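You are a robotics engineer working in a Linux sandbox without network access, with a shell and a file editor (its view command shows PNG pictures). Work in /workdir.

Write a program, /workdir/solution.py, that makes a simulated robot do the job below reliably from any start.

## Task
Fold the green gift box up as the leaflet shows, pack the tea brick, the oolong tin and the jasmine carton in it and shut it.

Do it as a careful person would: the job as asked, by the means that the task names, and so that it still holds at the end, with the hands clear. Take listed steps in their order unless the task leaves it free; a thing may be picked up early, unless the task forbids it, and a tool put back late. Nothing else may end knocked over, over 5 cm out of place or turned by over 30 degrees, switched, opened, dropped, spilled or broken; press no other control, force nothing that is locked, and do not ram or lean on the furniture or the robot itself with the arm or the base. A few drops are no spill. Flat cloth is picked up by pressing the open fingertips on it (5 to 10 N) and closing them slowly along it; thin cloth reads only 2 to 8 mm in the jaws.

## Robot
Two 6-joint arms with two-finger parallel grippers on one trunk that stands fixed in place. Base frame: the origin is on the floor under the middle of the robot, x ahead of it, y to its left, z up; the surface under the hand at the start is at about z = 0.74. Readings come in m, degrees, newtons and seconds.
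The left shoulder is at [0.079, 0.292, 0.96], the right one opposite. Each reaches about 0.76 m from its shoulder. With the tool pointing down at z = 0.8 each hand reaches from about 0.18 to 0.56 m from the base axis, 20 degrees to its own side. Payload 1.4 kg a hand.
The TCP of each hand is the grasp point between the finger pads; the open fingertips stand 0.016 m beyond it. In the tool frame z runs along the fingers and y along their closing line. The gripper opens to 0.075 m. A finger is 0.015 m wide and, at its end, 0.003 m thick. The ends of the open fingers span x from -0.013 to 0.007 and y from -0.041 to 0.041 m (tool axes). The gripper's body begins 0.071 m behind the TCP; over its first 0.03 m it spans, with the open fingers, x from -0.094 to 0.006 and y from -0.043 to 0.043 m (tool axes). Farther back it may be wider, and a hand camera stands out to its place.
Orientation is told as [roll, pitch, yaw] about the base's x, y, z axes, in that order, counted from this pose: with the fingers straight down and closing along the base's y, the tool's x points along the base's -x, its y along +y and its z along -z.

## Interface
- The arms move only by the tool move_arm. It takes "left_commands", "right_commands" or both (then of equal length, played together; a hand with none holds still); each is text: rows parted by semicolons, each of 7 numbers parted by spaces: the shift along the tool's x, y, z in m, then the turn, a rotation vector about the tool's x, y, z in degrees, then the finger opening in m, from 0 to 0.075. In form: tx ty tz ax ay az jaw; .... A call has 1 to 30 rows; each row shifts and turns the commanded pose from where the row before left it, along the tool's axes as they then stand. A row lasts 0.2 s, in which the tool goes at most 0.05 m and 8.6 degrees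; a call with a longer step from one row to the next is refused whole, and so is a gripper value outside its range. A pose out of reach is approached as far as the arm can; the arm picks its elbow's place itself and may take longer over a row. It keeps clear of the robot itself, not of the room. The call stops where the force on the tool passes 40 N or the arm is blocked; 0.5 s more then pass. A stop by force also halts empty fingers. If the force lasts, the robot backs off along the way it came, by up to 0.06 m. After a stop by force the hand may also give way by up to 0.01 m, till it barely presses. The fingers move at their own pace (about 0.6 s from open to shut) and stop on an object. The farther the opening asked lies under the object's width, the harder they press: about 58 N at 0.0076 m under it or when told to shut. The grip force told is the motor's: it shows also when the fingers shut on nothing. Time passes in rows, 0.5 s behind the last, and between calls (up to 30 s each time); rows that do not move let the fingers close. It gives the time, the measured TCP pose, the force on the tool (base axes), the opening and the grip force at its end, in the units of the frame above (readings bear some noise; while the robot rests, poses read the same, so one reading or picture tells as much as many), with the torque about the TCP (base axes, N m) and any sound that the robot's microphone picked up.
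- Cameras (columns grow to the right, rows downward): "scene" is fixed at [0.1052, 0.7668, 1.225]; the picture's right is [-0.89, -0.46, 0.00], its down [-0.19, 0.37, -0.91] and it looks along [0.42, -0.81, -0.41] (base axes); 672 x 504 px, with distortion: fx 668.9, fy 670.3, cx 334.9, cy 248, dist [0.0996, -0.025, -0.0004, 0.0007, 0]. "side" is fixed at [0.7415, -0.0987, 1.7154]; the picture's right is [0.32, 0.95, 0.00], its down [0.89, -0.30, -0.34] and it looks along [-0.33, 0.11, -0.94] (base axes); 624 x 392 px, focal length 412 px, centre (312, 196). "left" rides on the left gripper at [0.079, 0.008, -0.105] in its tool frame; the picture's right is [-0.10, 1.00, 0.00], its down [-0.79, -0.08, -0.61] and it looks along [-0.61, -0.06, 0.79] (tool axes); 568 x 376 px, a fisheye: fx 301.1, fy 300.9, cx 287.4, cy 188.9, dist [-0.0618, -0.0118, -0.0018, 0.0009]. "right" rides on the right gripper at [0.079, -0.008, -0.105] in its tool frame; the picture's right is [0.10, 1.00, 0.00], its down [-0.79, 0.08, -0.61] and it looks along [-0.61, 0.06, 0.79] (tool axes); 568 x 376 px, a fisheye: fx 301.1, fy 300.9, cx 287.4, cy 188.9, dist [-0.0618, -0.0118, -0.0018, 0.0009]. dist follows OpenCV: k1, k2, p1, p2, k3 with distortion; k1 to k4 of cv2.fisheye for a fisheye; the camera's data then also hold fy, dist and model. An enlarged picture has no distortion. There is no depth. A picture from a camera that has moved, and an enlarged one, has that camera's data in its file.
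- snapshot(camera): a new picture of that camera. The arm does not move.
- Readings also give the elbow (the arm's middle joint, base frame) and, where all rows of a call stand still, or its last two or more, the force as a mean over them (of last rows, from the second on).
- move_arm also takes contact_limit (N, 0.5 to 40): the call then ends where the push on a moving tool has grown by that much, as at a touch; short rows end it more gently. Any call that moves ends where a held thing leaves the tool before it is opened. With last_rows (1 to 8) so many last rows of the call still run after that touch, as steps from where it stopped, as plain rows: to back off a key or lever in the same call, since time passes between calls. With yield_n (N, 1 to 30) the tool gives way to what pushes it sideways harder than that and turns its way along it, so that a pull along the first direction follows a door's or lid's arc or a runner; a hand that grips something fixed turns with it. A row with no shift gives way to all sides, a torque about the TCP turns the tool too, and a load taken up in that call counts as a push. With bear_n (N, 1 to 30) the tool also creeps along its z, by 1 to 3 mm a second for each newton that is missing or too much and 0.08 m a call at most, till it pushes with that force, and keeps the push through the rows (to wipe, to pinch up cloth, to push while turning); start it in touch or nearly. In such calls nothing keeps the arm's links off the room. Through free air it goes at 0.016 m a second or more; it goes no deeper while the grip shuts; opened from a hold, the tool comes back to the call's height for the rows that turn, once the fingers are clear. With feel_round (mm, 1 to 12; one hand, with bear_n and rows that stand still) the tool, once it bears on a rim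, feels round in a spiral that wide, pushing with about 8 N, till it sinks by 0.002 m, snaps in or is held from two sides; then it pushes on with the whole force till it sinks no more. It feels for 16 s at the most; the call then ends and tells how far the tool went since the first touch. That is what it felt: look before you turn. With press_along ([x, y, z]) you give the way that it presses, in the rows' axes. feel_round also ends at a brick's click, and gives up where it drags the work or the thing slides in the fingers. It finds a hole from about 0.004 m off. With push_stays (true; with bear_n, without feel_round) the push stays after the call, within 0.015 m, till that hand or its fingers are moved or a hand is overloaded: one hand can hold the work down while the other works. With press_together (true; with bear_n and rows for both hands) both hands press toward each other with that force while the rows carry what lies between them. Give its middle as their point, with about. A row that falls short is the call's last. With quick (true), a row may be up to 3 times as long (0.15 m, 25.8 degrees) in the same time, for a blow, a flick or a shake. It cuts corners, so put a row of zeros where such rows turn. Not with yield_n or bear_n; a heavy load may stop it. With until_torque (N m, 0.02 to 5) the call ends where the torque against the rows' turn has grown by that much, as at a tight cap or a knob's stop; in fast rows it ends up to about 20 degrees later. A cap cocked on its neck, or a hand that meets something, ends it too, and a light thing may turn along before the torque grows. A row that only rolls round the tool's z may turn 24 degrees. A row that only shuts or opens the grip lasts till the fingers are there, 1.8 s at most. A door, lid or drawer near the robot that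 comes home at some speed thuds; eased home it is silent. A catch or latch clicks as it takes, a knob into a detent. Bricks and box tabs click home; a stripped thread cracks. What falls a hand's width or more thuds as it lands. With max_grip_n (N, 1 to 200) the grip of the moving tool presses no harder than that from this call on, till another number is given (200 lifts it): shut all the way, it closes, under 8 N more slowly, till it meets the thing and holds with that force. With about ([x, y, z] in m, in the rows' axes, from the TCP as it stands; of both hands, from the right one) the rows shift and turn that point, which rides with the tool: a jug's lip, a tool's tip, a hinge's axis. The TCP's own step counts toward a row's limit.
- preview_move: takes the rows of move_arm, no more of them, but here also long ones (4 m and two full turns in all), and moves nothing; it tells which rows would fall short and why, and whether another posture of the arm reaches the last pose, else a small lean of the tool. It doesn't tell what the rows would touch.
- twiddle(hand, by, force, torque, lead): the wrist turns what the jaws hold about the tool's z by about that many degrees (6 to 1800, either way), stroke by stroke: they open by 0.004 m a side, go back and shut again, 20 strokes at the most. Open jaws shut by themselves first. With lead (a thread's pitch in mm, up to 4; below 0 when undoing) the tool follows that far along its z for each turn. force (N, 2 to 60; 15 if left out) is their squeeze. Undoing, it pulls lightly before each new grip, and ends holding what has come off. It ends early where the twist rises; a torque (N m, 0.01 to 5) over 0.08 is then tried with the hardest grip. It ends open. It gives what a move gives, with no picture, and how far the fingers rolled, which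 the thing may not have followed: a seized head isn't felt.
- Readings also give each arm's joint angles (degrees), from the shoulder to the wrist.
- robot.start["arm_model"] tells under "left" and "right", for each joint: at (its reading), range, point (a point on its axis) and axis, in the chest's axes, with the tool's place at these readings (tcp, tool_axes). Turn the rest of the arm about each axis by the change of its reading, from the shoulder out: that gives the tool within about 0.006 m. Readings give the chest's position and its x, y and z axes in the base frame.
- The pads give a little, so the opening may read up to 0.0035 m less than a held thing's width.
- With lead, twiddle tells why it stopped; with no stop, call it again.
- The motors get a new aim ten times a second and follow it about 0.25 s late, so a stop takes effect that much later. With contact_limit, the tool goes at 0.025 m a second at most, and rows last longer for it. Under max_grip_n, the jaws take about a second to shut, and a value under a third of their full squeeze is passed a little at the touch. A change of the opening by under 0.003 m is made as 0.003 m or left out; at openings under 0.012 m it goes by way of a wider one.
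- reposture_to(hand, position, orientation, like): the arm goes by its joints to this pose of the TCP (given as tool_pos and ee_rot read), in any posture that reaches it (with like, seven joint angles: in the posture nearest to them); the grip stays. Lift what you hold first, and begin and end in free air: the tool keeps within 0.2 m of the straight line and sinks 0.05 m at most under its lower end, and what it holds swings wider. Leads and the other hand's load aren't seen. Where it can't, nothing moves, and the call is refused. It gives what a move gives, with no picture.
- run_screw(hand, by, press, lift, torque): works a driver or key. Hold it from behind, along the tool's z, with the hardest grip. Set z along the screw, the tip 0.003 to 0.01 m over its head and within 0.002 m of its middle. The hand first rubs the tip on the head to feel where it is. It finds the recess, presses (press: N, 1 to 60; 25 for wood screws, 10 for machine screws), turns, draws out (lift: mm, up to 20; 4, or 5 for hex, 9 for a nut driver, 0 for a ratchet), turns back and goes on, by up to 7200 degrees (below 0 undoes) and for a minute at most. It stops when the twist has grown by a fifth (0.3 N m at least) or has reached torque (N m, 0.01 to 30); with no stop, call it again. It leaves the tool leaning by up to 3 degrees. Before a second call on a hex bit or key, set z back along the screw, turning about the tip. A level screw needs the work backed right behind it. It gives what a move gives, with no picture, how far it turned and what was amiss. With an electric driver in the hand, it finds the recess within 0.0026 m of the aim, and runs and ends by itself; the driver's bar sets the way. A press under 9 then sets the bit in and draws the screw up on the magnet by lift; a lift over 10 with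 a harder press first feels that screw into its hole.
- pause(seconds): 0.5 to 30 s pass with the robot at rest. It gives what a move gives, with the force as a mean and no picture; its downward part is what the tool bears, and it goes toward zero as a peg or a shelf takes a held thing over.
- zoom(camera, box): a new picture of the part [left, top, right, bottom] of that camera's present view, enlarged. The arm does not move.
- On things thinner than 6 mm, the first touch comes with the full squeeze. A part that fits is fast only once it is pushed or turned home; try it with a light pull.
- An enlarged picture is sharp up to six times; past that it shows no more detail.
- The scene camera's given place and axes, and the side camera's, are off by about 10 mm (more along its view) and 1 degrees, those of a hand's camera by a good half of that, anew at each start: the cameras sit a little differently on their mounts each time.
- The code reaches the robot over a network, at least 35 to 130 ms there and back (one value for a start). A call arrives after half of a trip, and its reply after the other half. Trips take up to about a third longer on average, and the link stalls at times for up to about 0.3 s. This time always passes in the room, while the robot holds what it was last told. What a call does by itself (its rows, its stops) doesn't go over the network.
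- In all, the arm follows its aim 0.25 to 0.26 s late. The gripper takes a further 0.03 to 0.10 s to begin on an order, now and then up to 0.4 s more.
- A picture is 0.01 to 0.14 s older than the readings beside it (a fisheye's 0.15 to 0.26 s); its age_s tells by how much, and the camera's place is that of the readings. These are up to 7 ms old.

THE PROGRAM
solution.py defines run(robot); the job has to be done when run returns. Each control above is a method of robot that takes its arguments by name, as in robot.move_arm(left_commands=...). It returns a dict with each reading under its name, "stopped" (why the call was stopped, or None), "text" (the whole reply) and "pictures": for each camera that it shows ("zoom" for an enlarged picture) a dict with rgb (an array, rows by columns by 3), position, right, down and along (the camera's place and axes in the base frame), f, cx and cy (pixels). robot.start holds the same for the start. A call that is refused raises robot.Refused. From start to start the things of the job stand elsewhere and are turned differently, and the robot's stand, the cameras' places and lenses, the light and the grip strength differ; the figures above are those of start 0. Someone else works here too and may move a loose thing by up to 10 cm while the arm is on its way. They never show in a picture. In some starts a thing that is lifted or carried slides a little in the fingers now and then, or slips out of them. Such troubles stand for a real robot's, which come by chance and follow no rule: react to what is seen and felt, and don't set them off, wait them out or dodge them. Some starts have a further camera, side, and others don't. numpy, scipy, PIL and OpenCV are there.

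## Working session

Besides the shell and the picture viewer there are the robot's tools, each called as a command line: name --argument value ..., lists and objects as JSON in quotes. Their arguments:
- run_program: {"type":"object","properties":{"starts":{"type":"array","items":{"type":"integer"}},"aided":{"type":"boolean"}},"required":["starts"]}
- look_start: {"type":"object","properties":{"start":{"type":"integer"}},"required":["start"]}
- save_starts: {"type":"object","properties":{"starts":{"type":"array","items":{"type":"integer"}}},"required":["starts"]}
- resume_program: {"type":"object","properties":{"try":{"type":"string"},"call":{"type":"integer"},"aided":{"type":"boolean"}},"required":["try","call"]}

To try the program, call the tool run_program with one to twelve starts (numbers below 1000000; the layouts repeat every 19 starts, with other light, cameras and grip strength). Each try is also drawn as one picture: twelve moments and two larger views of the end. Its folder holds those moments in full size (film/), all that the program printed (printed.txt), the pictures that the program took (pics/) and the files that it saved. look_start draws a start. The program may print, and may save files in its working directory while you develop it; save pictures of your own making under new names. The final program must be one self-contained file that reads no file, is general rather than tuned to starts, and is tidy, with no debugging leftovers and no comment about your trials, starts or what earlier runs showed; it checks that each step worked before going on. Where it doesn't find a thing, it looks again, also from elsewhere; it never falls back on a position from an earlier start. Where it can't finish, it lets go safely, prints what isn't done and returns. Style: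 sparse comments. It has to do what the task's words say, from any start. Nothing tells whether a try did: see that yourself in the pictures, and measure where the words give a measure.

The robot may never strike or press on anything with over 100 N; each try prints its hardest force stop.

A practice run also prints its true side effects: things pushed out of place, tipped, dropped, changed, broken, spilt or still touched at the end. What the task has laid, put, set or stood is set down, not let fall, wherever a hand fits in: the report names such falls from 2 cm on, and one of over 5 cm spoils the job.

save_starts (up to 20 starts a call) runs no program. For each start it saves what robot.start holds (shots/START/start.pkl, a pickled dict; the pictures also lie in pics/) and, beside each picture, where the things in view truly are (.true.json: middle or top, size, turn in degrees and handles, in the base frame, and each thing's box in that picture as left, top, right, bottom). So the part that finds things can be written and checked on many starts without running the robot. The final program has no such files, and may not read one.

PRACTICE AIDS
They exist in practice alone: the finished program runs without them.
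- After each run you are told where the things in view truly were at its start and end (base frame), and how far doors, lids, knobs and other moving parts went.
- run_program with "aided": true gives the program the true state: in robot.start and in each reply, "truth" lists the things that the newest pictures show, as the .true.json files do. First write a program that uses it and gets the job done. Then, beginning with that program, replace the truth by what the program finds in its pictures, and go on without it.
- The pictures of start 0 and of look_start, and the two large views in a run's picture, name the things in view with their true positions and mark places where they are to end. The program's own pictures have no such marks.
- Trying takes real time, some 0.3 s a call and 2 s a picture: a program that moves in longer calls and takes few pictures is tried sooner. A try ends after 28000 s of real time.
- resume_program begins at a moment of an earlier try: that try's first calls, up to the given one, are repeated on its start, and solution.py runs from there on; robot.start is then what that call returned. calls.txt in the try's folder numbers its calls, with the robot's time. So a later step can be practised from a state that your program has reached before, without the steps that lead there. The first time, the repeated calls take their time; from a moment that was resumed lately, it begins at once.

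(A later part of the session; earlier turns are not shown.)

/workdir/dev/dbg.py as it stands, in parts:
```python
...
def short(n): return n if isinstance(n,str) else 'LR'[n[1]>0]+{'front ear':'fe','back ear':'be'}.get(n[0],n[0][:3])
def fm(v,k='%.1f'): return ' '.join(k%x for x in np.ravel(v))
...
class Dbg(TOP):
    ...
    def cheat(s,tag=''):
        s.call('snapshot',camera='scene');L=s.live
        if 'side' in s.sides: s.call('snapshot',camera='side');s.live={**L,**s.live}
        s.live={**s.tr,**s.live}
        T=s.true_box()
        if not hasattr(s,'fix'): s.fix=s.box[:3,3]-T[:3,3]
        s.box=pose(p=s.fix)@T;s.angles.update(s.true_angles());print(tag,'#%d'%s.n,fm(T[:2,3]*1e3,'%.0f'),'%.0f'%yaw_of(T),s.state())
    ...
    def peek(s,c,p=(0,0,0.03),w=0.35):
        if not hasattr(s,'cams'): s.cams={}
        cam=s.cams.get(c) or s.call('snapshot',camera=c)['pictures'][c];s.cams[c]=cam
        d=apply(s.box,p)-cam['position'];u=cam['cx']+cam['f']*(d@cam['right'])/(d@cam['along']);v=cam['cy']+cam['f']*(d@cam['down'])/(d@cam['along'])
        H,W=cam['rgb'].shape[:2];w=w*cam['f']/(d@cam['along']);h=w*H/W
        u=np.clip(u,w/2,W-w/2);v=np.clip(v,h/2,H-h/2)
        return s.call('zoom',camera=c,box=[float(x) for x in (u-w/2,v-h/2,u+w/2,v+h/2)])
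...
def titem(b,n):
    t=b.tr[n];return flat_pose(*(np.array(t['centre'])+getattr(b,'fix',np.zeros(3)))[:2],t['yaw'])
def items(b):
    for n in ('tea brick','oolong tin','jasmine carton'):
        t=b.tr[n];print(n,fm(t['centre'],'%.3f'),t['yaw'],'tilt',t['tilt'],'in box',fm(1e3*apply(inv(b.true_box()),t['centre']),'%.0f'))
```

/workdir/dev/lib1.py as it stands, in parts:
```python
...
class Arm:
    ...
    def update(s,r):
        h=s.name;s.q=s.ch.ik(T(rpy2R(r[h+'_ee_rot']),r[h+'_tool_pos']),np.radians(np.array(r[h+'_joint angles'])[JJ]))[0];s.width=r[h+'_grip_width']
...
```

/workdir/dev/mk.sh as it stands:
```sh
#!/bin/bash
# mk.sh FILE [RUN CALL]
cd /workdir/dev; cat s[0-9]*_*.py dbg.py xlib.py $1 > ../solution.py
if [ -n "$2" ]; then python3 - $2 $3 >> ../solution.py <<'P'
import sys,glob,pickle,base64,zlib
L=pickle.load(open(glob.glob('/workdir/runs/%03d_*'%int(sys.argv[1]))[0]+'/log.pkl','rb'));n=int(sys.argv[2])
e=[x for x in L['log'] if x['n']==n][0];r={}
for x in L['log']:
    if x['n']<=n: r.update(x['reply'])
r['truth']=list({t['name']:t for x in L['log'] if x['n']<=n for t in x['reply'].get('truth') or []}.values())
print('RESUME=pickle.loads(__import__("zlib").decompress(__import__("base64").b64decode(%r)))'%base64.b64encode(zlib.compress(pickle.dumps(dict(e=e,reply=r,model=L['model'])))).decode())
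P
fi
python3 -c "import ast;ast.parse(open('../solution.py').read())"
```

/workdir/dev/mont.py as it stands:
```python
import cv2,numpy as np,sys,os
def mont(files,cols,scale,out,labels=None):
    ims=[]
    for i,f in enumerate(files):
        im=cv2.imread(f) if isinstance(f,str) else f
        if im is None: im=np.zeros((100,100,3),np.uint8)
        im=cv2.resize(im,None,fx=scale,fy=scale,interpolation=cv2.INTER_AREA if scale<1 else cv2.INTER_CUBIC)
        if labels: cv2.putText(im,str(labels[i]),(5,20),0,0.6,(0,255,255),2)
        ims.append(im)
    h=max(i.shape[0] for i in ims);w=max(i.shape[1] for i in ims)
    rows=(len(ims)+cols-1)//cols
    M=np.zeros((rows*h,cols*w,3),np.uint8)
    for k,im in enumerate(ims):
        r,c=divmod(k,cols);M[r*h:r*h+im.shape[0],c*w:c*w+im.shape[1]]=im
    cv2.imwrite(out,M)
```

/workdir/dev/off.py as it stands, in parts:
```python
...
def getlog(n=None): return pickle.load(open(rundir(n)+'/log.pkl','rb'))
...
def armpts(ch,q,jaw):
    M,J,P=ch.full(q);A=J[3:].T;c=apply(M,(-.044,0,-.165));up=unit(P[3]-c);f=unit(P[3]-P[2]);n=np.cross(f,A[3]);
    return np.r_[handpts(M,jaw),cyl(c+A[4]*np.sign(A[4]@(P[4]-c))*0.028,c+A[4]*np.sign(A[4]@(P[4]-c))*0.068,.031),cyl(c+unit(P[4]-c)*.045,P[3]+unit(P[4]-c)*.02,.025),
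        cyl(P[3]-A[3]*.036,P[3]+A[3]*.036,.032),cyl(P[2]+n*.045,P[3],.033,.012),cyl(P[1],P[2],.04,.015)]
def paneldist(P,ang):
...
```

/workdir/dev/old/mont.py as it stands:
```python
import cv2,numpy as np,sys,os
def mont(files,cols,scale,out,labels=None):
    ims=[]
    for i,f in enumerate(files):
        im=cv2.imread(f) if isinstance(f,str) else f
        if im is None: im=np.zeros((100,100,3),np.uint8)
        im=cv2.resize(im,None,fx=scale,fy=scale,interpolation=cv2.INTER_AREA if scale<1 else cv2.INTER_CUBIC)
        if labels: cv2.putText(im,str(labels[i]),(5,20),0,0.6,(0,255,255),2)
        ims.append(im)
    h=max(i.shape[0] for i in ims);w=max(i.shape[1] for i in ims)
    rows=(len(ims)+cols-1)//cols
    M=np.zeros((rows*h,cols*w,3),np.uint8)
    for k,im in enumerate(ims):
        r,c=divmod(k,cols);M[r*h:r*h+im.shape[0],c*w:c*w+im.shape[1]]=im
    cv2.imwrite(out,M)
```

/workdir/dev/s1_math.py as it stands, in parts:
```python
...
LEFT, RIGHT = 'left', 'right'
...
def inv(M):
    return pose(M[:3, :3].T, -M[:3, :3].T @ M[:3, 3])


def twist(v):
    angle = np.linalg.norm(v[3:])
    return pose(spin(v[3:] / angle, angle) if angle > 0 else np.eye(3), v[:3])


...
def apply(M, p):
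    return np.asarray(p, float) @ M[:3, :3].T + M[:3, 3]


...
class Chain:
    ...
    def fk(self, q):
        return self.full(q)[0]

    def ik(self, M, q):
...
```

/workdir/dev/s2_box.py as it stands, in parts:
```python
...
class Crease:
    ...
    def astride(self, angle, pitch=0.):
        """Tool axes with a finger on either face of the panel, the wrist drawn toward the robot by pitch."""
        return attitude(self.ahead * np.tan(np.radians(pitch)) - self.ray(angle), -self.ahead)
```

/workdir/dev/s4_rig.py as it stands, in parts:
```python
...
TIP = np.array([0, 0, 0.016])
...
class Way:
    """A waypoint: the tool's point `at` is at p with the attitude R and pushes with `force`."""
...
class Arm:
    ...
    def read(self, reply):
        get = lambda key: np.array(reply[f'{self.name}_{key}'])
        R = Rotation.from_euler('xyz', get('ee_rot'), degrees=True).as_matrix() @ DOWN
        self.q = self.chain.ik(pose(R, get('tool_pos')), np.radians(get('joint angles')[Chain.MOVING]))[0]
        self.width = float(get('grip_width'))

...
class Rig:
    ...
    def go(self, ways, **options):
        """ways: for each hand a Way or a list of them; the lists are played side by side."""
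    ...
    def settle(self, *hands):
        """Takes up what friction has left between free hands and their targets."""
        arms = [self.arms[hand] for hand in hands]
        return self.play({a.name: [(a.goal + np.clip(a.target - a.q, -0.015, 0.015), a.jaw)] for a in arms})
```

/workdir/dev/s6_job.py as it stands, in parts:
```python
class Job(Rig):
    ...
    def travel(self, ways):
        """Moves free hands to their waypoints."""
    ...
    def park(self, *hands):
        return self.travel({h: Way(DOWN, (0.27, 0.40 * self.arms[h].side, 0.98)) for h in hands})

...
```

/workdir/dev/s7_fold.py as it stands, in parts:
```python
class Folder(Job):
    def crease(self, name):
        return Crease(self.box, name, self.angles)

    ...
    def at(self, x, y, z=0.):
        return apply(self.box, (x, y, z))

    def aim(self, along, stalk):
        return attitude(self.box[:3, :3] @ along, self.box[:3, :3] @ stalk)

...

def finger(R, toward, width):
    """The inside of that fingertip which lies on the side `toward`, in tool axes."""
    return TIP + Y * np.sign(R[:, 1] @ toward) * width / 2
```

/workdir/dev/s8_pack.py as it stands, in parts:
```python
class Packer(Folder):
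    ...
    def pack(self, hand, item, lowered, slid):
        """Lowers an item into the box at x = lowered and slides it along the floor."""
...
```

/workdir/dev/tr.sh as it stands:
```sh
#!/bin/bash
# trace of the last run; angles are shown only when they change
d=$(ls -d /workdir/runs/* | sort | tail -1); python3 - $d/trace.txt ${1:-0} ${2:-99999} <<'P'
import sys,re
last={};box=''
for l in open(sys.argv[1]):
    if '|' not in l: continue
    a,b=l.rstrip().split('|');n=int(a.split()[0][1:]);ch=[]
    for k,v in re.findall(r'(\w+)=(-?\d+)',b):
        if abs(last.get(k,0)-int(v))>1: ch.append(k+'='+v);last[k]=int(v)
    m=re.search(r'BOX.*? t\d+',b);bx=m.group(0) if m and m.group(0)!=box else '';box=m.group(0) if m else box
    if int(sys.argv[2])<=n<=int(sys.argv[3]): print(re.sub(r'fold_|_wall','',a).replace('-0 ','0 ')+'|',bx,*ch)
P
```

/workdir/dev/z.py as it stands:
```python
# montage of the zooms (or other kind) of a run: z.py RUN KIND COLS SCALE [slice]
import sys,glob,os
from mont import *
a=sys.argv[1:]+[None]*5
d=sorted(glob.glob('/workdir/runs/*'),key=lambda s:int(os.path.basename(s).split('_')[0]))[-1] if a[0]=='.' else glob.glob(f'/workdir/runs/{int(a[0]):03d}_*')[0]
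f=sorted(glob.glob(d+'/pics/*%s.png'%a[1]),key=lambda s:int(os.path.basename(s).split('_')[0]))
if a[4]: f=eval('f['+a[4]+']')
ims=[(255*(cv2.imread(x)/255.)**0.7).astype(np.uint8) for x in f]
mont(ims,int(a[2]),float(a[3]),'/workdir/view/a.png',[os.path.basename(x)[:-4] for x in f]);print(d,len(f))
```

resume_program --try "051_start1" --call 289 --aided true

```text
start 1: the program ran to its end; ended at 624 s after 63 calls; force stops 0; side effects: none; picture: runs/054_start1/film.png
truly, at the start (base frame, m): green gift box middle [0.416, -0.169, 0.741], turned 175.0 degrees; tea brick middle [0.422, 0.198, 0.75], turned -94.0 degrees; green gift box inside top [0.415, -0.173, 0.743], turned 175.0 degrees; oolong tin middle [0.396, 0.279, 0.751], turned -149.0 degrees; jasmine carton middle [0.462, -0.5, 0.751], turned 97.0 degrees; green gift box right back ear middle [0.296, -0.241, 0.741], turned to 0.0 degrees (shut 90.0, open 0.0); green gift box right outer wall middle [0.294, -0.159, 0.741], turned to -0.0 degrees (shut 90.0, open 0.0); green gift box back wall middle [0.409, -0.252, 0.741], turned to -0.0 degrees (shut 90.0, open 0.0); green gift box right lid wing middle [0.299, -0.325, 0.741], turned to 0.0 degrees (shut 90.0, open 0.0); green gift box right wall top middle [0.261, -0.156, 0.741], turned to 0.0 degrees (shut 90.0, open 0.0); green gift box right inner wall middle [0.23, -0.153, 0.741], turned to 0.0 degrees (shut 90.0, open 0.0); green gift box lid middle [0.402, -0.333, 0.741], turned to -0.0 degrees (shut 90.0, open 0.0); green gift box right front ear middle [0.309, -0.078, 0.741], turned to -0.0 degrees (shut 90.0, open 0.0); green gift box front wall middle [0.423, -0.087, 0.741], turned to 0.0 degrees (shut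 90.0, open 0.0); green gift box tuck flap middle [0.395, -0.41, 0.741], turned to -0.0 degrees (shut 90.0, open 0.0); green gift box left back ear middle [0.522, -0.26, 0.741], turned to 0.0 degrees (shut 90.0, open 0.0)
truly, at the end (base frame, m): green gift box middle [0.373, 0.005, 0.741], turned -89.0 degrees; tea brick middle [0.362, 0.412, 0.75], turned -89.0 degrees; green gift box inside top [0.377, 0.005, 0.743], turned -89.0 degrees; oolong tin middle [0.461, 0.412, 0.751], turned -89.0 degrees; jasmine carton middle [0.462, -0.5, 0.751], turned 97.0 degrees; green gift box left lid wing middle [0.424, 0.109, 0.853], turned to 1.1 degrees (shut 90.0, open 0.0); green gift box right lid wing middle [0.428, -0.097, 0.853], turned to 1.3 degrees (shut 90.0, open 0.0); green gift box left wall top middle [0.371, 0.095, 0.801], turned to 69.7 degrees (shut 90.0, open 0.0); green gift box right wall top middle [0.375, -0.086, 0.8], turned to 82.2 degrees (shut 90.0, open 0.0); green gift box left front ear middle [0.341, 0.094, 0.769], turned to 89.5 degrees (shut 90.0, open 0.0); green gift box left outer wall middle [0.371, 0.098, 0.771], turned to 89.6 degrees (shut 90.0, open 0.0); green gift box right outer wall middle [0.375, -0.089, 0.771], turned to 89.6 degrees (shut 90.0, open 0.0); green gift box left inner wall middle [0.371, 0.09, 0.773], turned to 106.2 degrees (shut 90.0, open 0.0); green gift box right inner wall middle [0.375, -0.082, 0.772], turned to 97.0 degrees (shut 90.0, open 0.0); green gift box left back ear middle [0.401, 0.095, 0.769], turned to 89.5 degrees (shut 90.0, open 0.0); green gift box right back ear middle [0.405, -0.085, 0.769], turned to 89.5 degrees (shut 90.0, open 0.0)
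truly, parts that move: green gift box right back ear turns from 90 (shut) to 0 (open) degrees: 0 at the start, 0 to 89.5 on the way, 89.5 at the end; green gift box right outer wall turns from 90 (shut) to 0 (open) degrees: -0 at the start, -0 to 89.6 on the way, 89.6 at the end; green gift box back wall turns from 90 (shut) to 0 (open) degrees: -0 at the start, -0 to 90.6 on the way, 90.6 at the end; green gift box right lid wing turns from 90 (shut) to 0 (open) degrees: 0 at the start, 0 to 1.3 on the way, 1.3 at the end; green gift box right wall top turns from 90 (shut) to 0 (open) degrees: 0 at the start, 0 to 82.2 on the way, 82.2 at the end; green gift box right inner wall turns from 90 (shut) to 0 (open) degrees: 0 at the start, 0 to 97.1 on the way, 97 at the end; green gift box lid turns from 90 (shut) to 0 (open) degrees: -0 at the start, -0 to 3 on the way, 3 at the end; green gift box right front ear turns from 90 (shut) to 0 (open) degrees: -0 at the start, -0 to 89.5 on the way, 89.5 at the end
 #291 373 6 -89 back=88 front=90 Lbe=85 Lfe=90 Rbe=90 Rfe=90 Rinn=97 Rout=90 Rtop=82 tuck=10
parked #299 373 6 -89 back=88 front=90 Lbe=85 Lfe=90 Rbe=90 Rfe=90 Rinn=97 Rout=90 Rtop=82 tuck=10
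tea brick 0.301 0.250 0.750 -138.0 tilt 0 in box -245 -68 10
oolong tin 0.396 0.279 0.751 -149.0 tilt 0 in box -273 28 11
jasmine carton 0.462 -0.500 0.751 97.0 tilt 0 in box 507 80 11
shifted #318 373 6 -89 back=88 front=90 Lbe=85 Lfe=90 Rbe=90 Rfe=90 Rinn=97 Rout=90 Rtop=82 tuck=10
tea brick 0.362 0.412 0.750 -89.0 tilt 0 in box -406 -4 10
oolong tin 0.461 0.412 0.751 -89.0 tilt 0 in box -404 95 11
jasmine carton 0.462 -0.500 0.751 97.0 tilt 0 in box 507 80 11
[]
rolled #348 373 5 -89 back=91 front=90 Lbe=90 Lfe=90 Linn=106 Lout=90 Ltop=70 lid=3 Rbe=90 Rfe=90 Rinn=97 Rout=90 Rtop=82 tuck=10
```

```bash
cd /workdir/dev; ./tr.sh 300; python3 z.py . zoom 2 1
```

```text
#300 take:909 l -284 24 71 f 1 0 -2 g68 |  tuck=10
#301 take:910 l -284 24 12 f 1 0 -3 g68 | 
#302 take:911 l -280 21 6 f 1 0 -2 g68 | 
#303 take:912 l -279 22 6 f 1 0 -2 g39 | 
#304 shift:928 l -406 96 46 f 0 0 -1 g39 | 
#305 shift:929 l -407 92 9 f 0 1 -3 g39 | 
#306 release:918 l -409 96 11 f 0 1 -1 g60 | 
#307 release:919 l -408 95 98 f 0 0 0 g60 | 
#308 take:909 l -256 -74 69 f 1 0 -1 g68 | 
#309 take:910 l -255 -73 12 f 1 1 -6 g68 | 
#310 take:911 l -252 -73 8 f 1 1 -4 g68 | 
#311 take:912 l -251 -72 8 f 1 0 -4 g39 | 
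#312 shift:928 l -409 -6 45 f 0 0 -2 g39 | 
#313 shift:929 l -410 -7 9 f 0 1 -3 g39 | 
#314 release:918 l -410 -6 9 f 0 1 -1 g60 | 
#315 release:919 l -409 -2 99 f 0 0 0 g60 | 
#316 park:598 l -398 -94 241 f 0 0 -1 g60 | 
#319 roll:862 r 46 -53 95 f -2 0 -2 g35 l -164 96 103 f 2 1 0 g0 | 
#320 roll:863 r 47 -54 33 f -1 0 -2 g35 l -115 98 100 f 1 1 1 g0 | 
#321 roll:864 r 46 -55 31 f -1 0 -2 g35 | 
#322 roll:865 r 46 -56 31 f -1 0 -1 g2 | 
#323 roll:866 r 48 -56 29 f 0 0 -7 g2 | BOX -0 -2 -0 y0 t0
#324 roll:867 l -114 52 112 f 0 -1 0 g0 | BOX -0 -2 -0 y1 t0 back=91 Lwin=10 lid=3
#325 roll:868 l -237 -19 5 f 3 2 -2 g0 | 
#326 roll:869 l -233 -21 5 f 3 2 -1 g0 | 
#327 roll:870 r 48 -46 54 f 0 0 0 g2 | BOX 1 -1 13 y0 t12
#328 roll:871 l -210 -20 1 f 5 3 -3 g0 | BOX 2 -0 13 y0 t12
#329 roll:872 r 50 -55 29 f 0 0 -13 g2 | BOX 2 1 2 y0 t1 Linn=2 Lout=4 Ltop=3
#330 roll:873 l -77 -21 82 f 3 0 -1 g0 | BOX 2 1 1 y0 t0 Linn=12 Lout=90 Ltop=23
#331 roll:875 l -92 -19 76 f 1 0 -1 g52 |  Lbe=90 Ltop=31
#332 roll:876 l -84 -20 63 f 0 0 -3 g52 |  Ltop=56
#333 roll:879 l -78 -20 52 f 0 0 -3 g36 | BOX 2 1 -0 y0 t0 Ltop=83
#334 roll:879 l -82 -19 47 f 0 0 -3 g36 |  Lout=87 Ltop=97
#335 roll:879 l -83 -20 43 f 0 0 -4 g36 | BOX 2 1 1 y0 t0 Linn=18 Ltop=99
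#336 roll:879 l -82 -20 37 f 0 0 -4 g36 | BOX 2 1 -0 y0 t0 Linn=32
#337 roll:879 l -82 -20 31 f -1 0 -4 g33 | BOX 2 1 1 y0 t0 Linn=44 Lout=89
#338 roll:879 l -86 -20 24 f -1 0 -3 g31 |  Linn=57
#339 roll:879 l -85 -19 19 f -2 0 -3 g26 |  Linn=62
#340 roll:879 l -84 -19 19 f -3 0 -3 g21 | BOX 2 1 -0 y0 t0 Linn=66 Ltop=95
#341 roll:879 l -87 -19 19 f -4 1 -3 g16 |  Linn=93 Ltop=77
#342 roll:880 l -87 -19 19 f 1 2 -7 g9 |  Linn=110 Ltop=70
#343 roll:881 l -96 -19 12 f 0 0 -1 g30 |  Linn=106
#344 roll:882 l -100 -24 95 f 0 0 2 g30 r 48 -53 31 f -1 0 -1 g2 | 
#345 roll:883 r 49 -54 108 f 0 0 1 g35 | 
#346 park:598 l -398 -97 239 f 1 0 1 g30 r 400 -109 241 f 0 0 -1 g35 | 
/workdir/runs/054_start1 2
```

View /workdir/view/a.png

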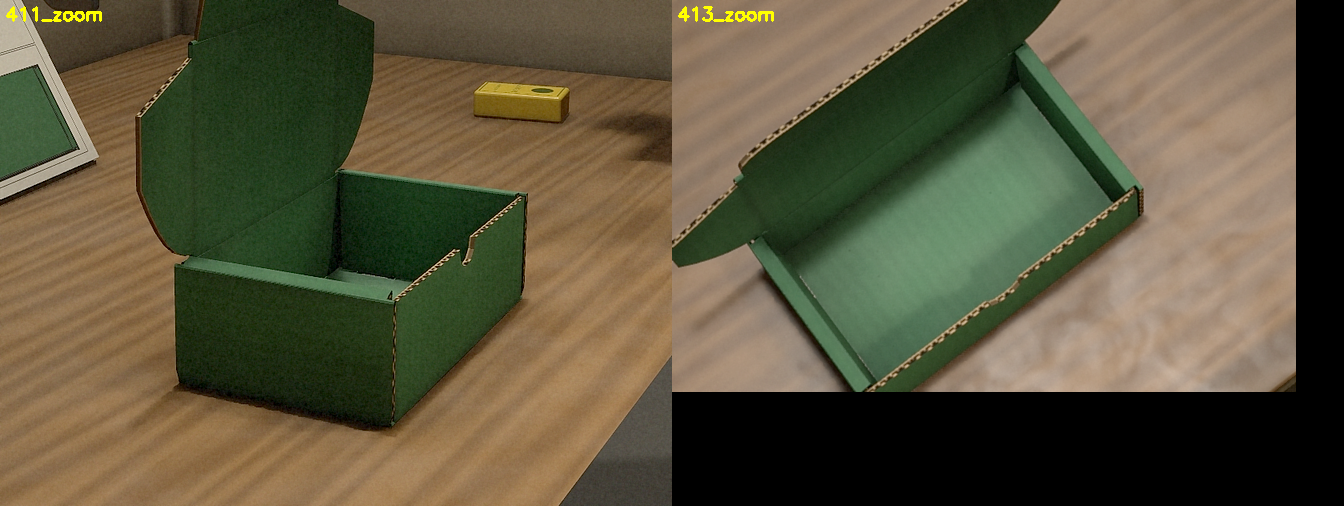

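```bash
cd /workdir/dev; python3 - <<'E'
s=open('s7_fold.py').read()
s=s.replace("""

def finger(R, toward, width):""","""
    def seat(self, side):
        \"\"\"Two fingertips press on the top of a rolled wall, so that its tabs go home.\"\"\"
        hand, R = RIGHT if side > 0 else LEFT, self.aim(-Z, side * X)
        way = lambda lift, press=0.: Way(R, self.at(side * 0.086, -0.005, 0.061 + lift), -press * Z, 0.04)
        self.travel({hand: way(0.04)})
        self.go({hand: way(0.004)})
        self.settle(hand)
        self.go({hand: [way(0, 3), way(0, 16)]}, step=0.004, hold=2)
        self.go({hand: [way(0), way(0.04)]}, step=0.015)


def finger(R, toward, width):""")
open('s7_fold.py','w').write(s)
E
cat > x8.py <<'E'
def main(b):
    b.cheat()
    b.seat(-1);b.park(LEFT);b.cheat('seated')
    b.seat(1);b.park(RIGHT);b.cheat('seated')
    b.pack(LEFT,titem(b,'tea brick'),-0.03,-0.03);b.cheat();items(b)
    b.pack(LEFT,titem(b,'oolong tin'),0.03,-0.01);b.park(LEFT);b.cheat();items(b)
    b.pack(RIGHT,titem(b,'jasmine carton'),0.043,0.041);b.park(RIGHT);b.cheat();items(b)
    b.peek('scene');b.peek('side')
E
./mk.sh x8.py 54 348; python3 dry.py 88
```

```text
dry: 16 lines []
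```

resume_program --try "054_start1" --call 348 --aided true

```text
start 1: the program ran to its end; ended at 718 s after 60 calls; force stops 0; side effects: none; picture: runs/055_start1/film.png
truly, at the start (base frame, m): green gift box middle [0.416, -0.169, 0.741], turned 175.0 degrees; tea brick middle [0.422, 0.198, 0.75], turned -94.0 degrees; green gift box inside top [0.415, -0.173, 0.743], turned 175.0 degrees; oolong tin middle [0.396, 0.279, 0.751], turned -149.0 degrees; jasmine carton middle [0.462, -0.5, 0.751], turned 97.0 degrees; green gift box right back ear middle [0.296, -0.241, 0.741], turned to 0.0 degrees (shut 90.0, open 0.0); green gift box right outer wall middle [0.294, -0.159, 0.741], turned to -0.0 degrees (shut 90.0, open 0.0); green gift box back wall middle [0.409, -0.252, 0.741], turned to -0.0 degrees (shut 90.0, open 0.0); green gift box right lid wing middle [0.299, -0.325, 0.741], turned to 0.0 degrees (shut 90.0, open 0.0); green gift box right wall top middle [0.261, -0.156, 0.741], turned to 0.0 degrees (shut 90.0, open 0.0); green gift box right inner wall middle [0.23, -0.153, 0.741], turned to 0.0 degrees (shut 90.0, open 0.0); green gift box lid middle [0.402, -0.333, 0.741], turned to -0.0 degrees (shut 90.0, open 0.0); green gift box right front ear middle [0.309, -0.078, 0.741], turned to -0.0 degrees (shut 90.0, open 0.0); green gift box front wall middle [0.423, -0.087, 0.741], turned to 0.0 degrees (shut 90.0, open 0.0); green gift box tuck flap middle [0.395, -0.41, 0.741], turned to -0.0 degrees (shut 90.0, open 0.0); green gift box left back ear middle [0.522, -0.26, 0.741], turned to 0.0 degrees (shut 90.0, open 0.0)
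truly, at the end (base frame, m): green gift box middle [0.373, 0.002, 0.741], turned -88.0 degrees; tea brick middle [0.375, 0.058, 0.753], turned -95.0 degrees; green gift box inside top [0.377, 0.002, 0.743], turned -88.0 degrees; oolong tin middle [0.38, 0.01, 0.754], turned -90.0 degrees; jasmine carton middle [0.364, -0.044, 0.754], turned 91.0 degrees; green gift box right lid wing middle [0.43, -0.1, 0.853], turned to 1.3 degrees (shut 90.0, open 0.0); green gift box left lid wing middle [0.424, 0.106, 0.853], turned to 1.1 degrees (shut 90.0, open 0.0); green gift box right wall top middle [0.376, -0.089, 0.8], turned to 82.2 degrees (shut 90.0, open 0.0); green gift box left wall top middle [0.371, 0.092, 0.801], turned to 70.2 degrees (shut 90.0, open 0.0); green gift box right outer wall middle [0.376, -0.092, 0.771], turned to 89.6 degrees (shut 90.0, open 0.0); green gift box left front ear middle [0.34, 0.091, 0.769], turned to 89.5 degrees (shut 90.0, open 0.0); green gift box left outer wall middle [0.371, 0.095, 0.771], turned to 89.6 degrees (shut 90.0, open 0.0); green gift box right inner wall middle [0.376, -0.085, 0.772], turned to 97.0 degrees (shut 90.0, open 0.0); green gift box left inner wall middle [0.371, 0.086, 0.773], turned to 105.1 degrees (shut 90.0, open 0.0); green gift box right back ear middle [0.406, -0.088, 0.769], turned to 89.5 degrees (shut 90.0, open 0.0); green gift box left back ear middle [0.401, 0.092, 0.769], turned to 89.5 degrees (shut 90.0, open 0.0)
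truly, parts that move: green gift box right back ear turns from 90 (shut) to 0 (open) degrees: 0 at the start, 0 to 89.7 on the way, 89.5 at the end; green gift box right outer wall turns from 90 (shut) to 0 (open) degrees: -0 at the start, -0 to 90.3 on the way, 89.6 at the end; green gift box back wall turns from 90 (shut) to 0 (open) degrees: -0 at the start, -0 to 90.6 on the way, 90.4 at the end; green gift box right lid wing turns from 90 (shut) to 0 (open) degrees: 0 at the start, 0 to 1.3 on the way, 1.3 at the end; green gift box right wall top turns from 90 (shut) to 0 (open) degrees: 0 at the start, 0 to 82.2 on the way, 82.2 at the end; green gift box right inner wall turns from 90 (shut) to 0 (open) degrees: 0 at the start, 0 to 97.1 on the way, 97 at the end; green gift box lid turns from 90 (shut) to 0 (open) degrees: -0 at the start, -1.4 to 3 on the way, -1.3 at the end; green gift box right front ear turns from 90 (shut) to 0 (open) degrees: -0 at the start, -0 to 89.7 on the way, 89.5 at the end
 #350 373 5 -89 back=91 front=90 Lbe=90 Lfe=90 Linn=106 Lout=90 Ltop=70 lid=3 Rbe=90 Rfe=90 Rinn=97 Rout=90 Rtop=82 tuck=10
seated #358 373 5 -89 back=90 front=90 Lbe=90 Lfe=90 Linn=106 Lout=90 Ltop=70 Rbe=90 Rfe=90 Rinn=97 Rout=90 Rtop=82 tuck=10
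TEXT #362 ['the right forearm leant on something, up to 6 N']
TEXT #363 ['the right forearm leant on something, up to 5 N']
seated #366 374 5 -89 back=90 front=90 Lbe=90 Lfe=90 Linn=106 Lout=90 Ltop=70 Rbe=90 Rfe=90 Rinn=97 Rout=90 Rtop=82 tuck=12
 #378 374 5 -89 back=90 front=90 Lbe=90 Lfe=90 Linn=106 Lout=90 Ltop=70 Rbe=90 Rfe=90 Rinn=97 Rout=90 Rtop=82 tuck=12
tea brick 0.374 0.037 0.753 -88.0 tilt 0 in box -32 1 13
oolong tin 0.461 0.412 0.751 -89.0 tilt 0 in box -405 94 11
jasmine carton 0.462 -0.500 0.751 97.0 tilt 0 in box 506 79 11
 #391 374 5 -89 back=90 front=90 Lbe=90 Lfe=90 Linn=105 Lout=90 Ltop=70 Rbe=90 Rfe=90 Rinn=97 Rout=90 Rtop=82 tuck=12
tea brick 0.376 0.062 0.753 -96.0 tilt 0 in box -57 3 13
oolong tin 0.381 0.013 0.754 -90.0 tilt 0 in box -8 7 14
jasmine carton 0.462 -0.500 0.751 97.0 tilt 0 in box 506 79 11
 #404 373 2 -88 back=90 front=90 Lbe=90 Lfe=90 Linn=105 Lout=90 Ltop=70 Rbe=90 Rfe=90 Rinn=97 Rout=90 Rtop=82 tuck=12
tea brick 0.375 0.058 0.753 -95.0 tilt 0 in box -56 4 13
oolong tin 0.380 0.010 0.754 -90.0 tilt 0 in box -8 7 14
jasmine carton 0.364 -0.044 0.754 91.0 tilt 0 in box 46 -11 14
```

```bash
cd /workdir/dev; ./tr.sh 300; python3 z.py . zoom 2 1; grep TEXT ../runs/055*/printed.txt
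```

```text
#351 seat:889 l -85 -6 101 f 0 0 0 g40 |  back=91 front=90 Lbe=90 Lfe=90 Linn=106 Lout=90 Ltop=70 Rtop=82 tuck=10
#352 seat:890 l -86 -5 66 f 0 0 -1 g40 | 
#353 seat:891 l -87 -5 65 f 1 0 -1 g40 | 
#354 seat:892 l -87 -7 58 f 0 0 -15 g40 | 
#355 seat:893 l -88 -8 95 f 1 0 2 g40 | 
#356 park:598 l -403 -93 242 f 1 0 -1 g40 |  Rbe=90 Rfe=90 Rinn=97 Rout=90
#359 seat:889 r 88 -5 102 f 0 0 -1 g40 | 
#360 seat:890 r 88 -6 68 f 0 0 -1 g40 | 
#361 seat:891 r 88 -6 64 f -1 0 -1 g40 | 
#362 seat:892 r 85 -6 59 f 0 0 -15 g40 |  tuck=12
#363 seat:893 r 89 -5 98 f -1 0 1 g40 | 
#364 park:598 r 401 -106 243 f -1 0 -3 g40 | 
#367 take:919 l -409 -12 74 f 0 3 -7 g68 | 
#368 take:920 l -411 -13 13 f 0 3 -7 g68 | 
#369 take:921 l -407 -14 9 f 0 3 -7 g68 | 
#370 take:922 l -408 -13 9 f 0 3 -6 g39 | 
#371 pack:948 l -31 -14 82 f 0 0 1 g39 | 
#372 pack:949 l -31 -11 84 f 0 -1 2 g39 | 
#373 pack:950 l -32 -12 14 f 1 1 -1 g39 | 
#374 pack:951 l -31 -12 14 f 1 1 -4 g39 | 
#375 release:928 l -31 -11 14 f 1 1 -2 g48 | 
#376 release:929 l -33 -12 96 f 0 -1 2 g48 | 
#379 take:919 l -410 86 74 f 1 2 -4 g68 | 
#380 take:920 l -409 87 14 f 0 3 -4 g68 | 
#381 take:921 l -406 84 7 f 1 2 -3 g68 | 
#382 take:922 l -405 83 7 f 1 2 -4 g39 | 
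#383 pack:948 l 29 -13 83 f 0 0 1 g39 | 
#384 pack:949 l 30 -9 85 f 0 0 1 g39 | 
#385 pack:950 l 29 -12 13 f 0 0 0 g39 | 
#386 pack:951 l -5 -9 11 f 0 0 -1 g39 | 
#387 release:928 l -8 -10 11 f 0 0 0 g48 | 
#388 release:929 l -11 -13 95 f 0 0 2 g48 | 
#389 park:598 l -402 -95 243 f 1 0 -2 g48 | 
#392 take:919 r 510 73 76 f 0 2 -4 g68 | 
#393 take:920 r 511 70 15 f 0 3 -4 g68 | 
#394 take:921 r 508 69 8 f 0 2 -4 g68 | 
#395 take:922 r 508 70 8 f 0 2 -4 g39 | 
#396 pack:948 r 46 -12 86 f 0 0 -1 g38 | 
#397 pack:949 r 44 -10 86 f 0 1 -1 g38 | 
#398 pack:950 r 46 -11 15 f -1 1 -1 g38 | 
#399 pack:951 r 46 -13 13 f -1 1 -5 g38 | 
#400 release:928 r 45 -10 14 f -1 1 -3 g49 | BOX 3 -1 -0 y1 t0
#401 release:929 r 45 -11 98 f 0 0 1 g49 | 
#402 park:598 r 402 -110 243 f 0 0 -2 g49 | 
/workdir/runs/055_start1 2
TEXT #362 ['the right forearm leant on something, up to 6 N']
TEXT #363 ['the right forearm leant on something, up to 5 N']
```

```bash
cd /workdir/dev; python3 - <<'E'
from off import *
for run,a,b in ((54,339,344),(51,284,289)):
    L=getlog(run)['log']
    for e in L:
        if a<=e['n']<=b:
            r=e['reply'];T={t['name'][15:]:t for t in r.get('truth') or []}
            w='left' if run==54 else 'right'
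            print(run,e['n'],[l[:90] for l in r['text'].split('\n') if l.strip() and not l.startswith(('left_','right_','chest','clock'))],r[w+'_grip_width'],r[w+'_finger_force'],[(k,T[k]['now']) for k in T if k.startswith(w) and 'wall' in k])
print([k for k in r])
E
```

```text
54 339 ["left joints allow a turn about the tool's z of: [50.0, -80.0]"] 0.0258 1.4 [('left outer wall', 89.0), ('left inner wall', 62.5), ('left wall top', 97.8)]
54 340 ["left joints allow a turn about the tool's z of: [50.0, -80.0]"] 0.0209 22.8 [('left inner wall', 66.2), ('left outer wall', 89.0), ('left wall top', 95.1)]
54 341 ["left joints allow a turn about the tool's z of: [50.0, -80.0]"] 0.0156 27.0 [('left inner wall', 93.0), ('left outer wall', 89.2), ('left wall top', 76.8)]
54 342 ["left joints allow a turn about the tool's z of: [40.0, -80.0]"] 0.0087 27.8 [('left inner wall', 109.7), ('left outer wall', 90.0), ('left wall top', 70.4)]
54 343 ["left joints allow a turn about the tool's z of: [50.0, -80.0]"] 0.0296 0.4 [('left outer wall', 89.7), ('left inner wall', 106.4), ('left wall top', 69.7)]
54 344 ["left joints allow a turn about the tool's z of: [160.0, -80.0]", "right joints allow a turn about the tool's z of: [170.0, -70.0]"] 0.0296 0.1 [('left wall top', 69.7), ('left inner wall', 106.2), ('left outer wall', 89.6)]
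51 284 ["right joints allow a turn about the tool's z of: [80.0, -40.0]"] 0.0255 1.0 [('right inner wall', 62.4), ('right outer wall', 89.0), ('right wall top', 97.9)]
51 285 ["right joints allow a turn about the tool's z of: [80.0, -40.0]"] 0.0213 29.1 [('right inner wall', 67.5), ('right outer wall', 89.0), ('right wall top', 94.2)]
51 286 ["right joints allow a turn about the tool's z of: [80.0, -30.0]", 'stopped in row 1 (right hand): the held thing left the tool; the commanded pose is now the'] 0.0106 0.4 [('right inner wall', 99.3), ('right outer wall', 89.6), ('right wall top', 79.9)]
51 287 ["left joints allow a turn about the tool's z of: [70.0, -170.0]", "right joints allow a turn about the tool's z of: [80.0, -40.0]", 'heard: click, click'] 0.0106 1.7 [('right outer wall', 89.6), ('right inner wall', 98.4), ('right wall top', 81.9)]
51 288 ["right joints allow a turn about the tool's z of: [80.0, -40.0]"] 0.0087 40.3 [('right inner wall', 98.5), ('right outer wall', 89.8), ('right wall top', 81.9)]
51 289 ["right joints allow a turn about the tool's z of: [80.0, -40.0]"] 0.0198 0.1 [('right outer wall', 89.6), ('right inner wall', 97.1), ('right wall top', 82.2)]
['stopped', 'text', 'clock', 'left_tool_pos', 'left_ee_rot', 'left_contact_force', 'left_mean force', 'left_wrist_torque', 'left_grip_width', 'left_finger_force', 'left_joint angles', 'left_elbow', 'right_tool_pos', 'right_ee_rot', 'right_contact_force', 'right_mean force', 'right_wrist_torque', 'right_grip_width', 'right_finger_force', 'right_joint angles', 'right_elbow', "right joints allow a turn about the tool's z of", 'chest position', 'chest axes', 'truth']
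```

View /workdir/view/a.png

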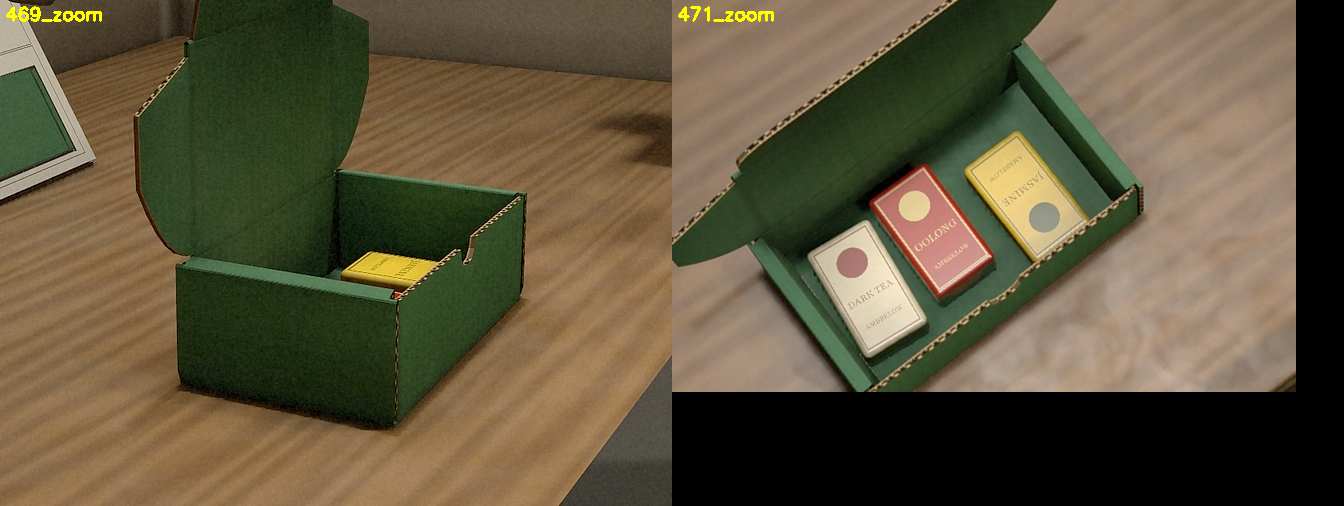

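```bash
cd /workdir/dev; python3 - <<'E'
s=open('s7_fold.py').read()
a=s.index("    def seat(self, side):");b=s.index("def finger(R, toward")
s=s[:a]+'''    def seat(self, side):
        """The hand astride a rolled wall squeezes the tabs over their slots and strokes them down; tells whether they clicked."""
        hand, R = RIGHT if side > 0 else LEFT, self.crease(('outer', side)).astride(90, 20)
        way = lambda z, press=0.: Way(R, self.at(side * 0.0895, -0.015, z), -press * Z, 0)
        self.go({hand: way(0.022)}, hold=4, max_grip_n=40)
        for grip in (4, 8):
            self.go({hand: way(0.022)}, hold=3, max_grip_n=grip)
            self.go({hand: way(0.014, 1.5 * grip + 2)}, step=0.004, hold=3)
        return 'click' in self.heard


'''+s[b:]
open('s7_fold.py','w').write(s)
E
cat > x8.py <<'E'
def main(b):
    b.cheat();side=-1
    R=b.crease(('outer', side)).astride(90, 20);w=lambda z:Way(R,b.at(side*0.087,-0.015,z),jaw=0.04)
    b.travel({LEFT:w(0.09)});b.go({LEFT:w(0.022)});b.settle(LEFT)
    print(b.seat(-1));b.go({LEFT:w(0.02)},hold=3,max_grip_n=200);b.go({LEFT:w(0.09)});b.park(LEFT);b.cheat('seated')
E
./mk.sh x8.py 54 348; python3 dry.py 88
```

```text
dry: 4 lines []
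```

resume_program --try "054_start1" --call 348 --aided true

```text
start 1: the program ran to its end; ended at 646 s after 15 calls; force stops 0; side effects: none; picture: runs/056_start1/film.png
truly, at the start (base frame, m): green gift box middle [0.416, -0.169, 0.741], turned 175.0 degrees; tea brick middle [0.422, 0.198, 0.75], turned -94.0 degrees; green gift box inside top [0.415, -0.173, 0.743], turned 175.0 degrees; oolong tin middle [0.396, 0.279, 0.751], turned -149.0 degrees; jasmine carton middle [0.462, -0.5, 0.751], turned 97.0 degrees; green gift box right back ear middle [0.296, -0.241, 0.741], turned to 0.0 degrees (shut 90.0, open 0.0); green gift box right outer wall middle [0.294, -0.159, 0.741], turned to -0.0 degrees (shut 90.0, open 0.0); green gift box back wall middle [0.409, -0.252, 0.741], turned to -0.0 degrees (shut 90.0, open 0.0); green gift box right lid wing middle [0.299, -0.325, 0.741], turned to 0.0 degrees (shut 90.0, open 0.0); green gift box right wall top middle [0.261, -0.156, 0.741], turned to 0.0 degrees (shut 90.0, open 0.0); green gift box right inner wall middle [0.23, -0.153, 0.741], turned to 0.0 degrees (shut 90.0, open 0.0); green gift box lid middle [0.402, -0.333, 0.741], turned to -0.0 degrees (shut 90.0, open 0.0); green gift box right front ear middle [0.309, -0.078, 0.741], turned to -0.0 degrees (shut 90.0, open 0.0); green gift box front wall middle [0.423, -0.087, 0.741], turned to 0.0 degrees (shut 90.0, open 0.0); green gift box tuck flap middle [0.395, -0.41, 0.741], turned to -0.0 degrees (shut 90.0, open 0.0); green gift box left back ear middle [0.522, -0.26, 0.741], turned to 0.0 degrees (shut 90.0, open 0.0)
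truly, at the end (base frame, m): green gift box middle [0.378, 0.008, 0.741], turned -85.0 degrees; tea brick middle [0.362, 0.412, 0.75], turned -89.0 degrees; green gift box inside top [0.382, 0.008, 0.743], turned -85.0 degrees; oolong tin middle [0.461, 0.412, 0.751], turned -89.0 degrees; jasmine carton middle [0.462, -0.5, 0.751], turned 97.0 degrees; green gift box left lid wing middle [0.422, 0.115, 0.853], turned to 1.1 degrees (shut 90.0, open 0.0); green gift box right lid wing middle [0.44, -0.091, 0.853], turned to 1.3 degrees (shut 90.0, open 0.0); green gift box left wall top middle [0.37, 0.097, 0.8], turned to 77.4 degrees (shut 90.0, open 0.0); green gift box right wall top middle [0.386, -0.082, 0.8], turned to 82.3 degrees (shut 90.0, open 0.0); green gift box left outer wall middle [0.37, 0.101, 0.771], turned to 89.7 degrees (shut 90.0, open 0.0); green gift box left inner wall middle [0.371, 0.094, 0.772], turned to 101.7 degrees (shut 90.0, open 0.0); green gift box right outer wall middle [0.386, -0.086, 0.771], turned to 89.6 degrees (shut 90.0, open 0.0); green gift box right inner wall middle [0.385, -0.078, 0.772], turned to 97.0 degrees (shut 90.0, open 0.0); green gift box right back ear middle [0.416, -0.08, 0.769], turned to 89.5 degrees (shut 90.0, open 0.0); green gift box tuck flap middle [0.427, 0.012, 0.929], turned to 10.7 degrees (shut 90.0, open 0.0); green gift box lid middle [0.432, 0.012, 0.852], turned to -0.5 degrees (shut 90.0, open 0.0)
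truly, parts that move: green gift box right back ear turns from 90 (shut) to 0 (open) degrees: 0 at the start, 0 to 89.5 on the way, 89.5 at the end; green gift box right outer wall turns from 90 (shut) to 0 (open) degrees: -0 at the start, -0 to 89.6 on the way, 89.6 at the end; green gift box back wall turns from 90 (shut) to 0 (open) degrees: -0 at the start, -0 to 90.6 on the way, 90.5 at the end; green gift box right lid wing turns from 90 (shut) to 0 (open) degrees: 0 at the start, 0 to 1.3 on the way, 1.3 at the end; green gift box right wall top turns from 90 (shut) to 0 (open) degrees: 0 at the start, 0 to 82.3 on the way, 82.3 at the end; green gift box right inner wall turns from 90 (shut) to 0 (open) degrees: 0 at the start, 0 to 97 on the way, 97 at the end; green gift box lid turns from 90 (shut) to 0 (open) degrees: -0 at the start, -0.9 to 0.6 on the way, -0.5 at the end; green gift box right front ear turns from 90 (shut) to 0 (open) degrees: -0 at the start, -0 to -0 on the way, -0 at the end
 #350 373 5 -89 back=91 front=90 Lbe=90 Lfe=90 Linn=106 Lout=90 Ltop=70 lid=3 Rbe=90 Rfe=90 Rinn=97 Rout=90 Rtop=82 tuck=10
False
seated #363 378 8 -85 back=90 front=90 Lbe=90 Lfe=90 Linn=102 Lout=90 Ltop=77 Rbe=90 Rfe=90 Rinn=97 Rout=90 Rtop=82 tuck=11
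```

```bash
cd /workdir/dev; ./tr.sh 300
```

```text
#351 main:1029 l -90 -17 89 f 0 0 0 g40 | BOX 14 5 -0 y-4 t0 back=91 front=90 Linn=106 Lout=90 Ltop=70 Rinn=97 Rout=90 Rtop=82 tuck=11
#352 main:1029 l -89 -15 22 f 0 0 -1 g40 | 
#353 main:1029 l -88 -16 21 f 1 0 0 g40 | 
#354 seat:889 l -90 -16 20 f 0 -1 2 g9 | BOX -1 14 1 y1 t0 Ltop=75 Rbe=90
#355 seat:891 l -91 -15 19 f 0 -1 2 g9 | 
#356 seat:892 l -91 -16 18 f 1 1 -12 g9 | 
#357 seat:891 l -91 -16 20 f 0 -1 1 g9 | BOX -1 13 1 y1 t0
#358 seat:892 l -92 -17 17 f 1 1 -17 g9 | 
#359 main:1030 l -92 -20 14 f 0 0 3 g40 | BOX -2 5 1 y4 t0 Linn=102 Ltop=77
#360 main:1030 l -90 -18 86 f 0 0 2 g40 | BOX -2 5 -0 y4 t0
#361 park:598 l -401 -97 242 f 0 0 -1 g40 | BOX -3 5 -0 y4 t0
```

```bash
cd /workdir/dev; ls ../runs | tail -2; tail -30 s7_fold.py
python3 - <<'E'
from t8 import *
L=getlog(56)['log'];e=[x for x in L if x['n']==351][0];p=[x for x in L if x['n']==350][0]
a=ARMS[LEFT];a.offset=e['arms']['left']['offset'];ang={'front':90,'back':91,'tuck':10}
for s in (-1,1): ang.update({('front ear',s):90,('back ear',s):90,('outer',s):90,('top',s):80,('inner',s):100})
M=a.chain.fk(p['arms']['left']['goal']);q=p['arms']['left']['goal']
for row in e['args']['left_commands'].split(';'):
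    v=np.array(row.split(),float);M=M@twist(np.r_[v[:3],np.radians(v[3:6])]);q,_=a.chain.ik(M,q);T=a.chain.fk(q+a.offset)
    D=paneldist(apply(inv(e['box']),armpts(a.chain,q+a.offset,v[6])),ang);print(fm(1e3*apply(inv(e['box']),apply(T,TIP)),'%.0f'),{short(k):round(1e3*d) for k,d in D.items() if d<.02})
E
```

```text
055_start1
056_start1
        self.go({hand: scoop(0.11, 0.003)}, step=0.012)
        self.go({other: [holder(90, press=2), holder(90, press=14)]}, step=0.008)
        self.go({hand: [way(15, 4, 4, 35, 0), way(35, 7, 7, 33, 0), way(55, 8, 8, 33, 0, 0.035), way(75, 8, 8, 35, 0, 0.028),
                        way(90, 8, 8, 40, 0, 0.025), way(90, 20, 12, 50, 0, 0.025, 2), way(90, 35, 12, 65, 0, 0.025, 2)]}, step=0.012)
        self.go({hand: [way(90, 35, 12, 65, jaw, 0.025, 1) for jaw in np.linspace(0.004, 0.052, 13)]})
        self.go({hand: way(90, 68, 12, 70, 0.052, 0.025, 2)}, step=0.008)
        for hem in range(100, 181, 10):
            radius, tool = np.interp(hem, (110, 160), (0.027, 0.045)), np.interp(hem, (100, 140, 180), (74, 83, 90))
            self.go({hand: way(90, 90, hem - 90, tool, radius=radius, force=3)}, step=0.008)
        self.go({hand: way(90, 90, 90, 90, 0.006, 0.05)}, hold=3)
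        self.go({hand: way(90, 90, 90, 90, 0.03, 0.05)}, hold=2)
        self.go({hand: way(90, 90, 90, 90, 0.03, 0.05, lift=0.09), other: holder(90)}, step=0.015)
        self.go({other: [holder(90, jaw=0.035)] * 3 + [holder(90, 0.11, 0.035)]}, step=0.02)

    def seat(self, side):
        """The hand astride a rolled wall squeezes the tabs over their slots and strokes them down; tells whether they clicked."""
        hand, R = RIGHT if side > 0 else LEFT, self.crease(('outer', side)).astride(90, 20)
        way = lambda z, press=0.: Way(R, self.at(side * 0.0895, -0.015, z), -press * Z, 0)
        self.go({hand: way(0.022)}, hold=4, max_grip_n=40)
        for grip in (4, 8):
            self.go({hand: way(0.022)}, hold=3, max_grip_n=grip)
            self.go({hand: way(0.014, 1.5 * grip + 2)}, step=0.004, hold=3)
        return 'click' in self.heard


def finger(R, toward, width):
    """The inside of that fingertip which lies on the side `toward`, in tool axes."""
    return TIP + Y * np.sign(R[:, 1] @ toward) * width / 2


-384 -73 227 {}
-364 -54 213 {}
-340 -37 199 {}
-314 -22 185 {}
-285 -10 171 {}
-255 -2 157 {}
-222 3 143 {}
-189 4 129 {}
-155 2 116 {'Lwin': 20}
-121 -4 103 {'lid': 5, 'tuck': -1, 'Lwin': 11}
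-87 -15 90 {'lid': 5, 'tuck': -1, 'Lwin': 17}
```

```bash
cd /workdir/dev; python3 - <<'E'
from off import *
for e in getlog(56)['log']:
    if 353<=e['n']<=360:
        r=e['reply'];T={t['name'][15:]:t for t in r.get('truth') or []};w='left'
        print(e['n'],r['clock'],r[w+'_grip_width'],r[w+'_finger_force'],[(k[5:],T[k]['now']) for k in sorted(T) if k.startswith(w) and 'wall' in k])
E
```

```text
353 628.7 0.0399 0.0 [('inner wall', 106.2), ('outer wall', 89.6), ('wall top', 69.7)]
354 630.3 0.0087 40.3 [('inner wall', 105.0), ('outer wall', 90.0), ('wall top', 75.3)]
355 631.7 0.0087 39.0 [('inner wall', 105.0), ('outer wall', 90.0), ('wall top', 75.3)]
356 634.6 0.0087 38.8 [('inner wall', 105.0), ('outer wall', 90.0), ('wall top', 75.3)]
357 636.2 0.0087 38.6 [('inner wall', 105.0), ('outer wall', 90.0), ('wall top', 75.3)]
358 640.2 0.0087 38.9 [('inner wall', 104.9), ('outer wall', 90.0), ('wall top', 75.4)]
359 641.8 0.0395 0.0 [('inner wall', 101.9), ('outer wall', 89.7), ('wall top', 77.2)]
360 643.1 0.0395 0.0 [('inner wall', 101.8), ('outer wall', 89.7), ('wall top', 77.3)]
```

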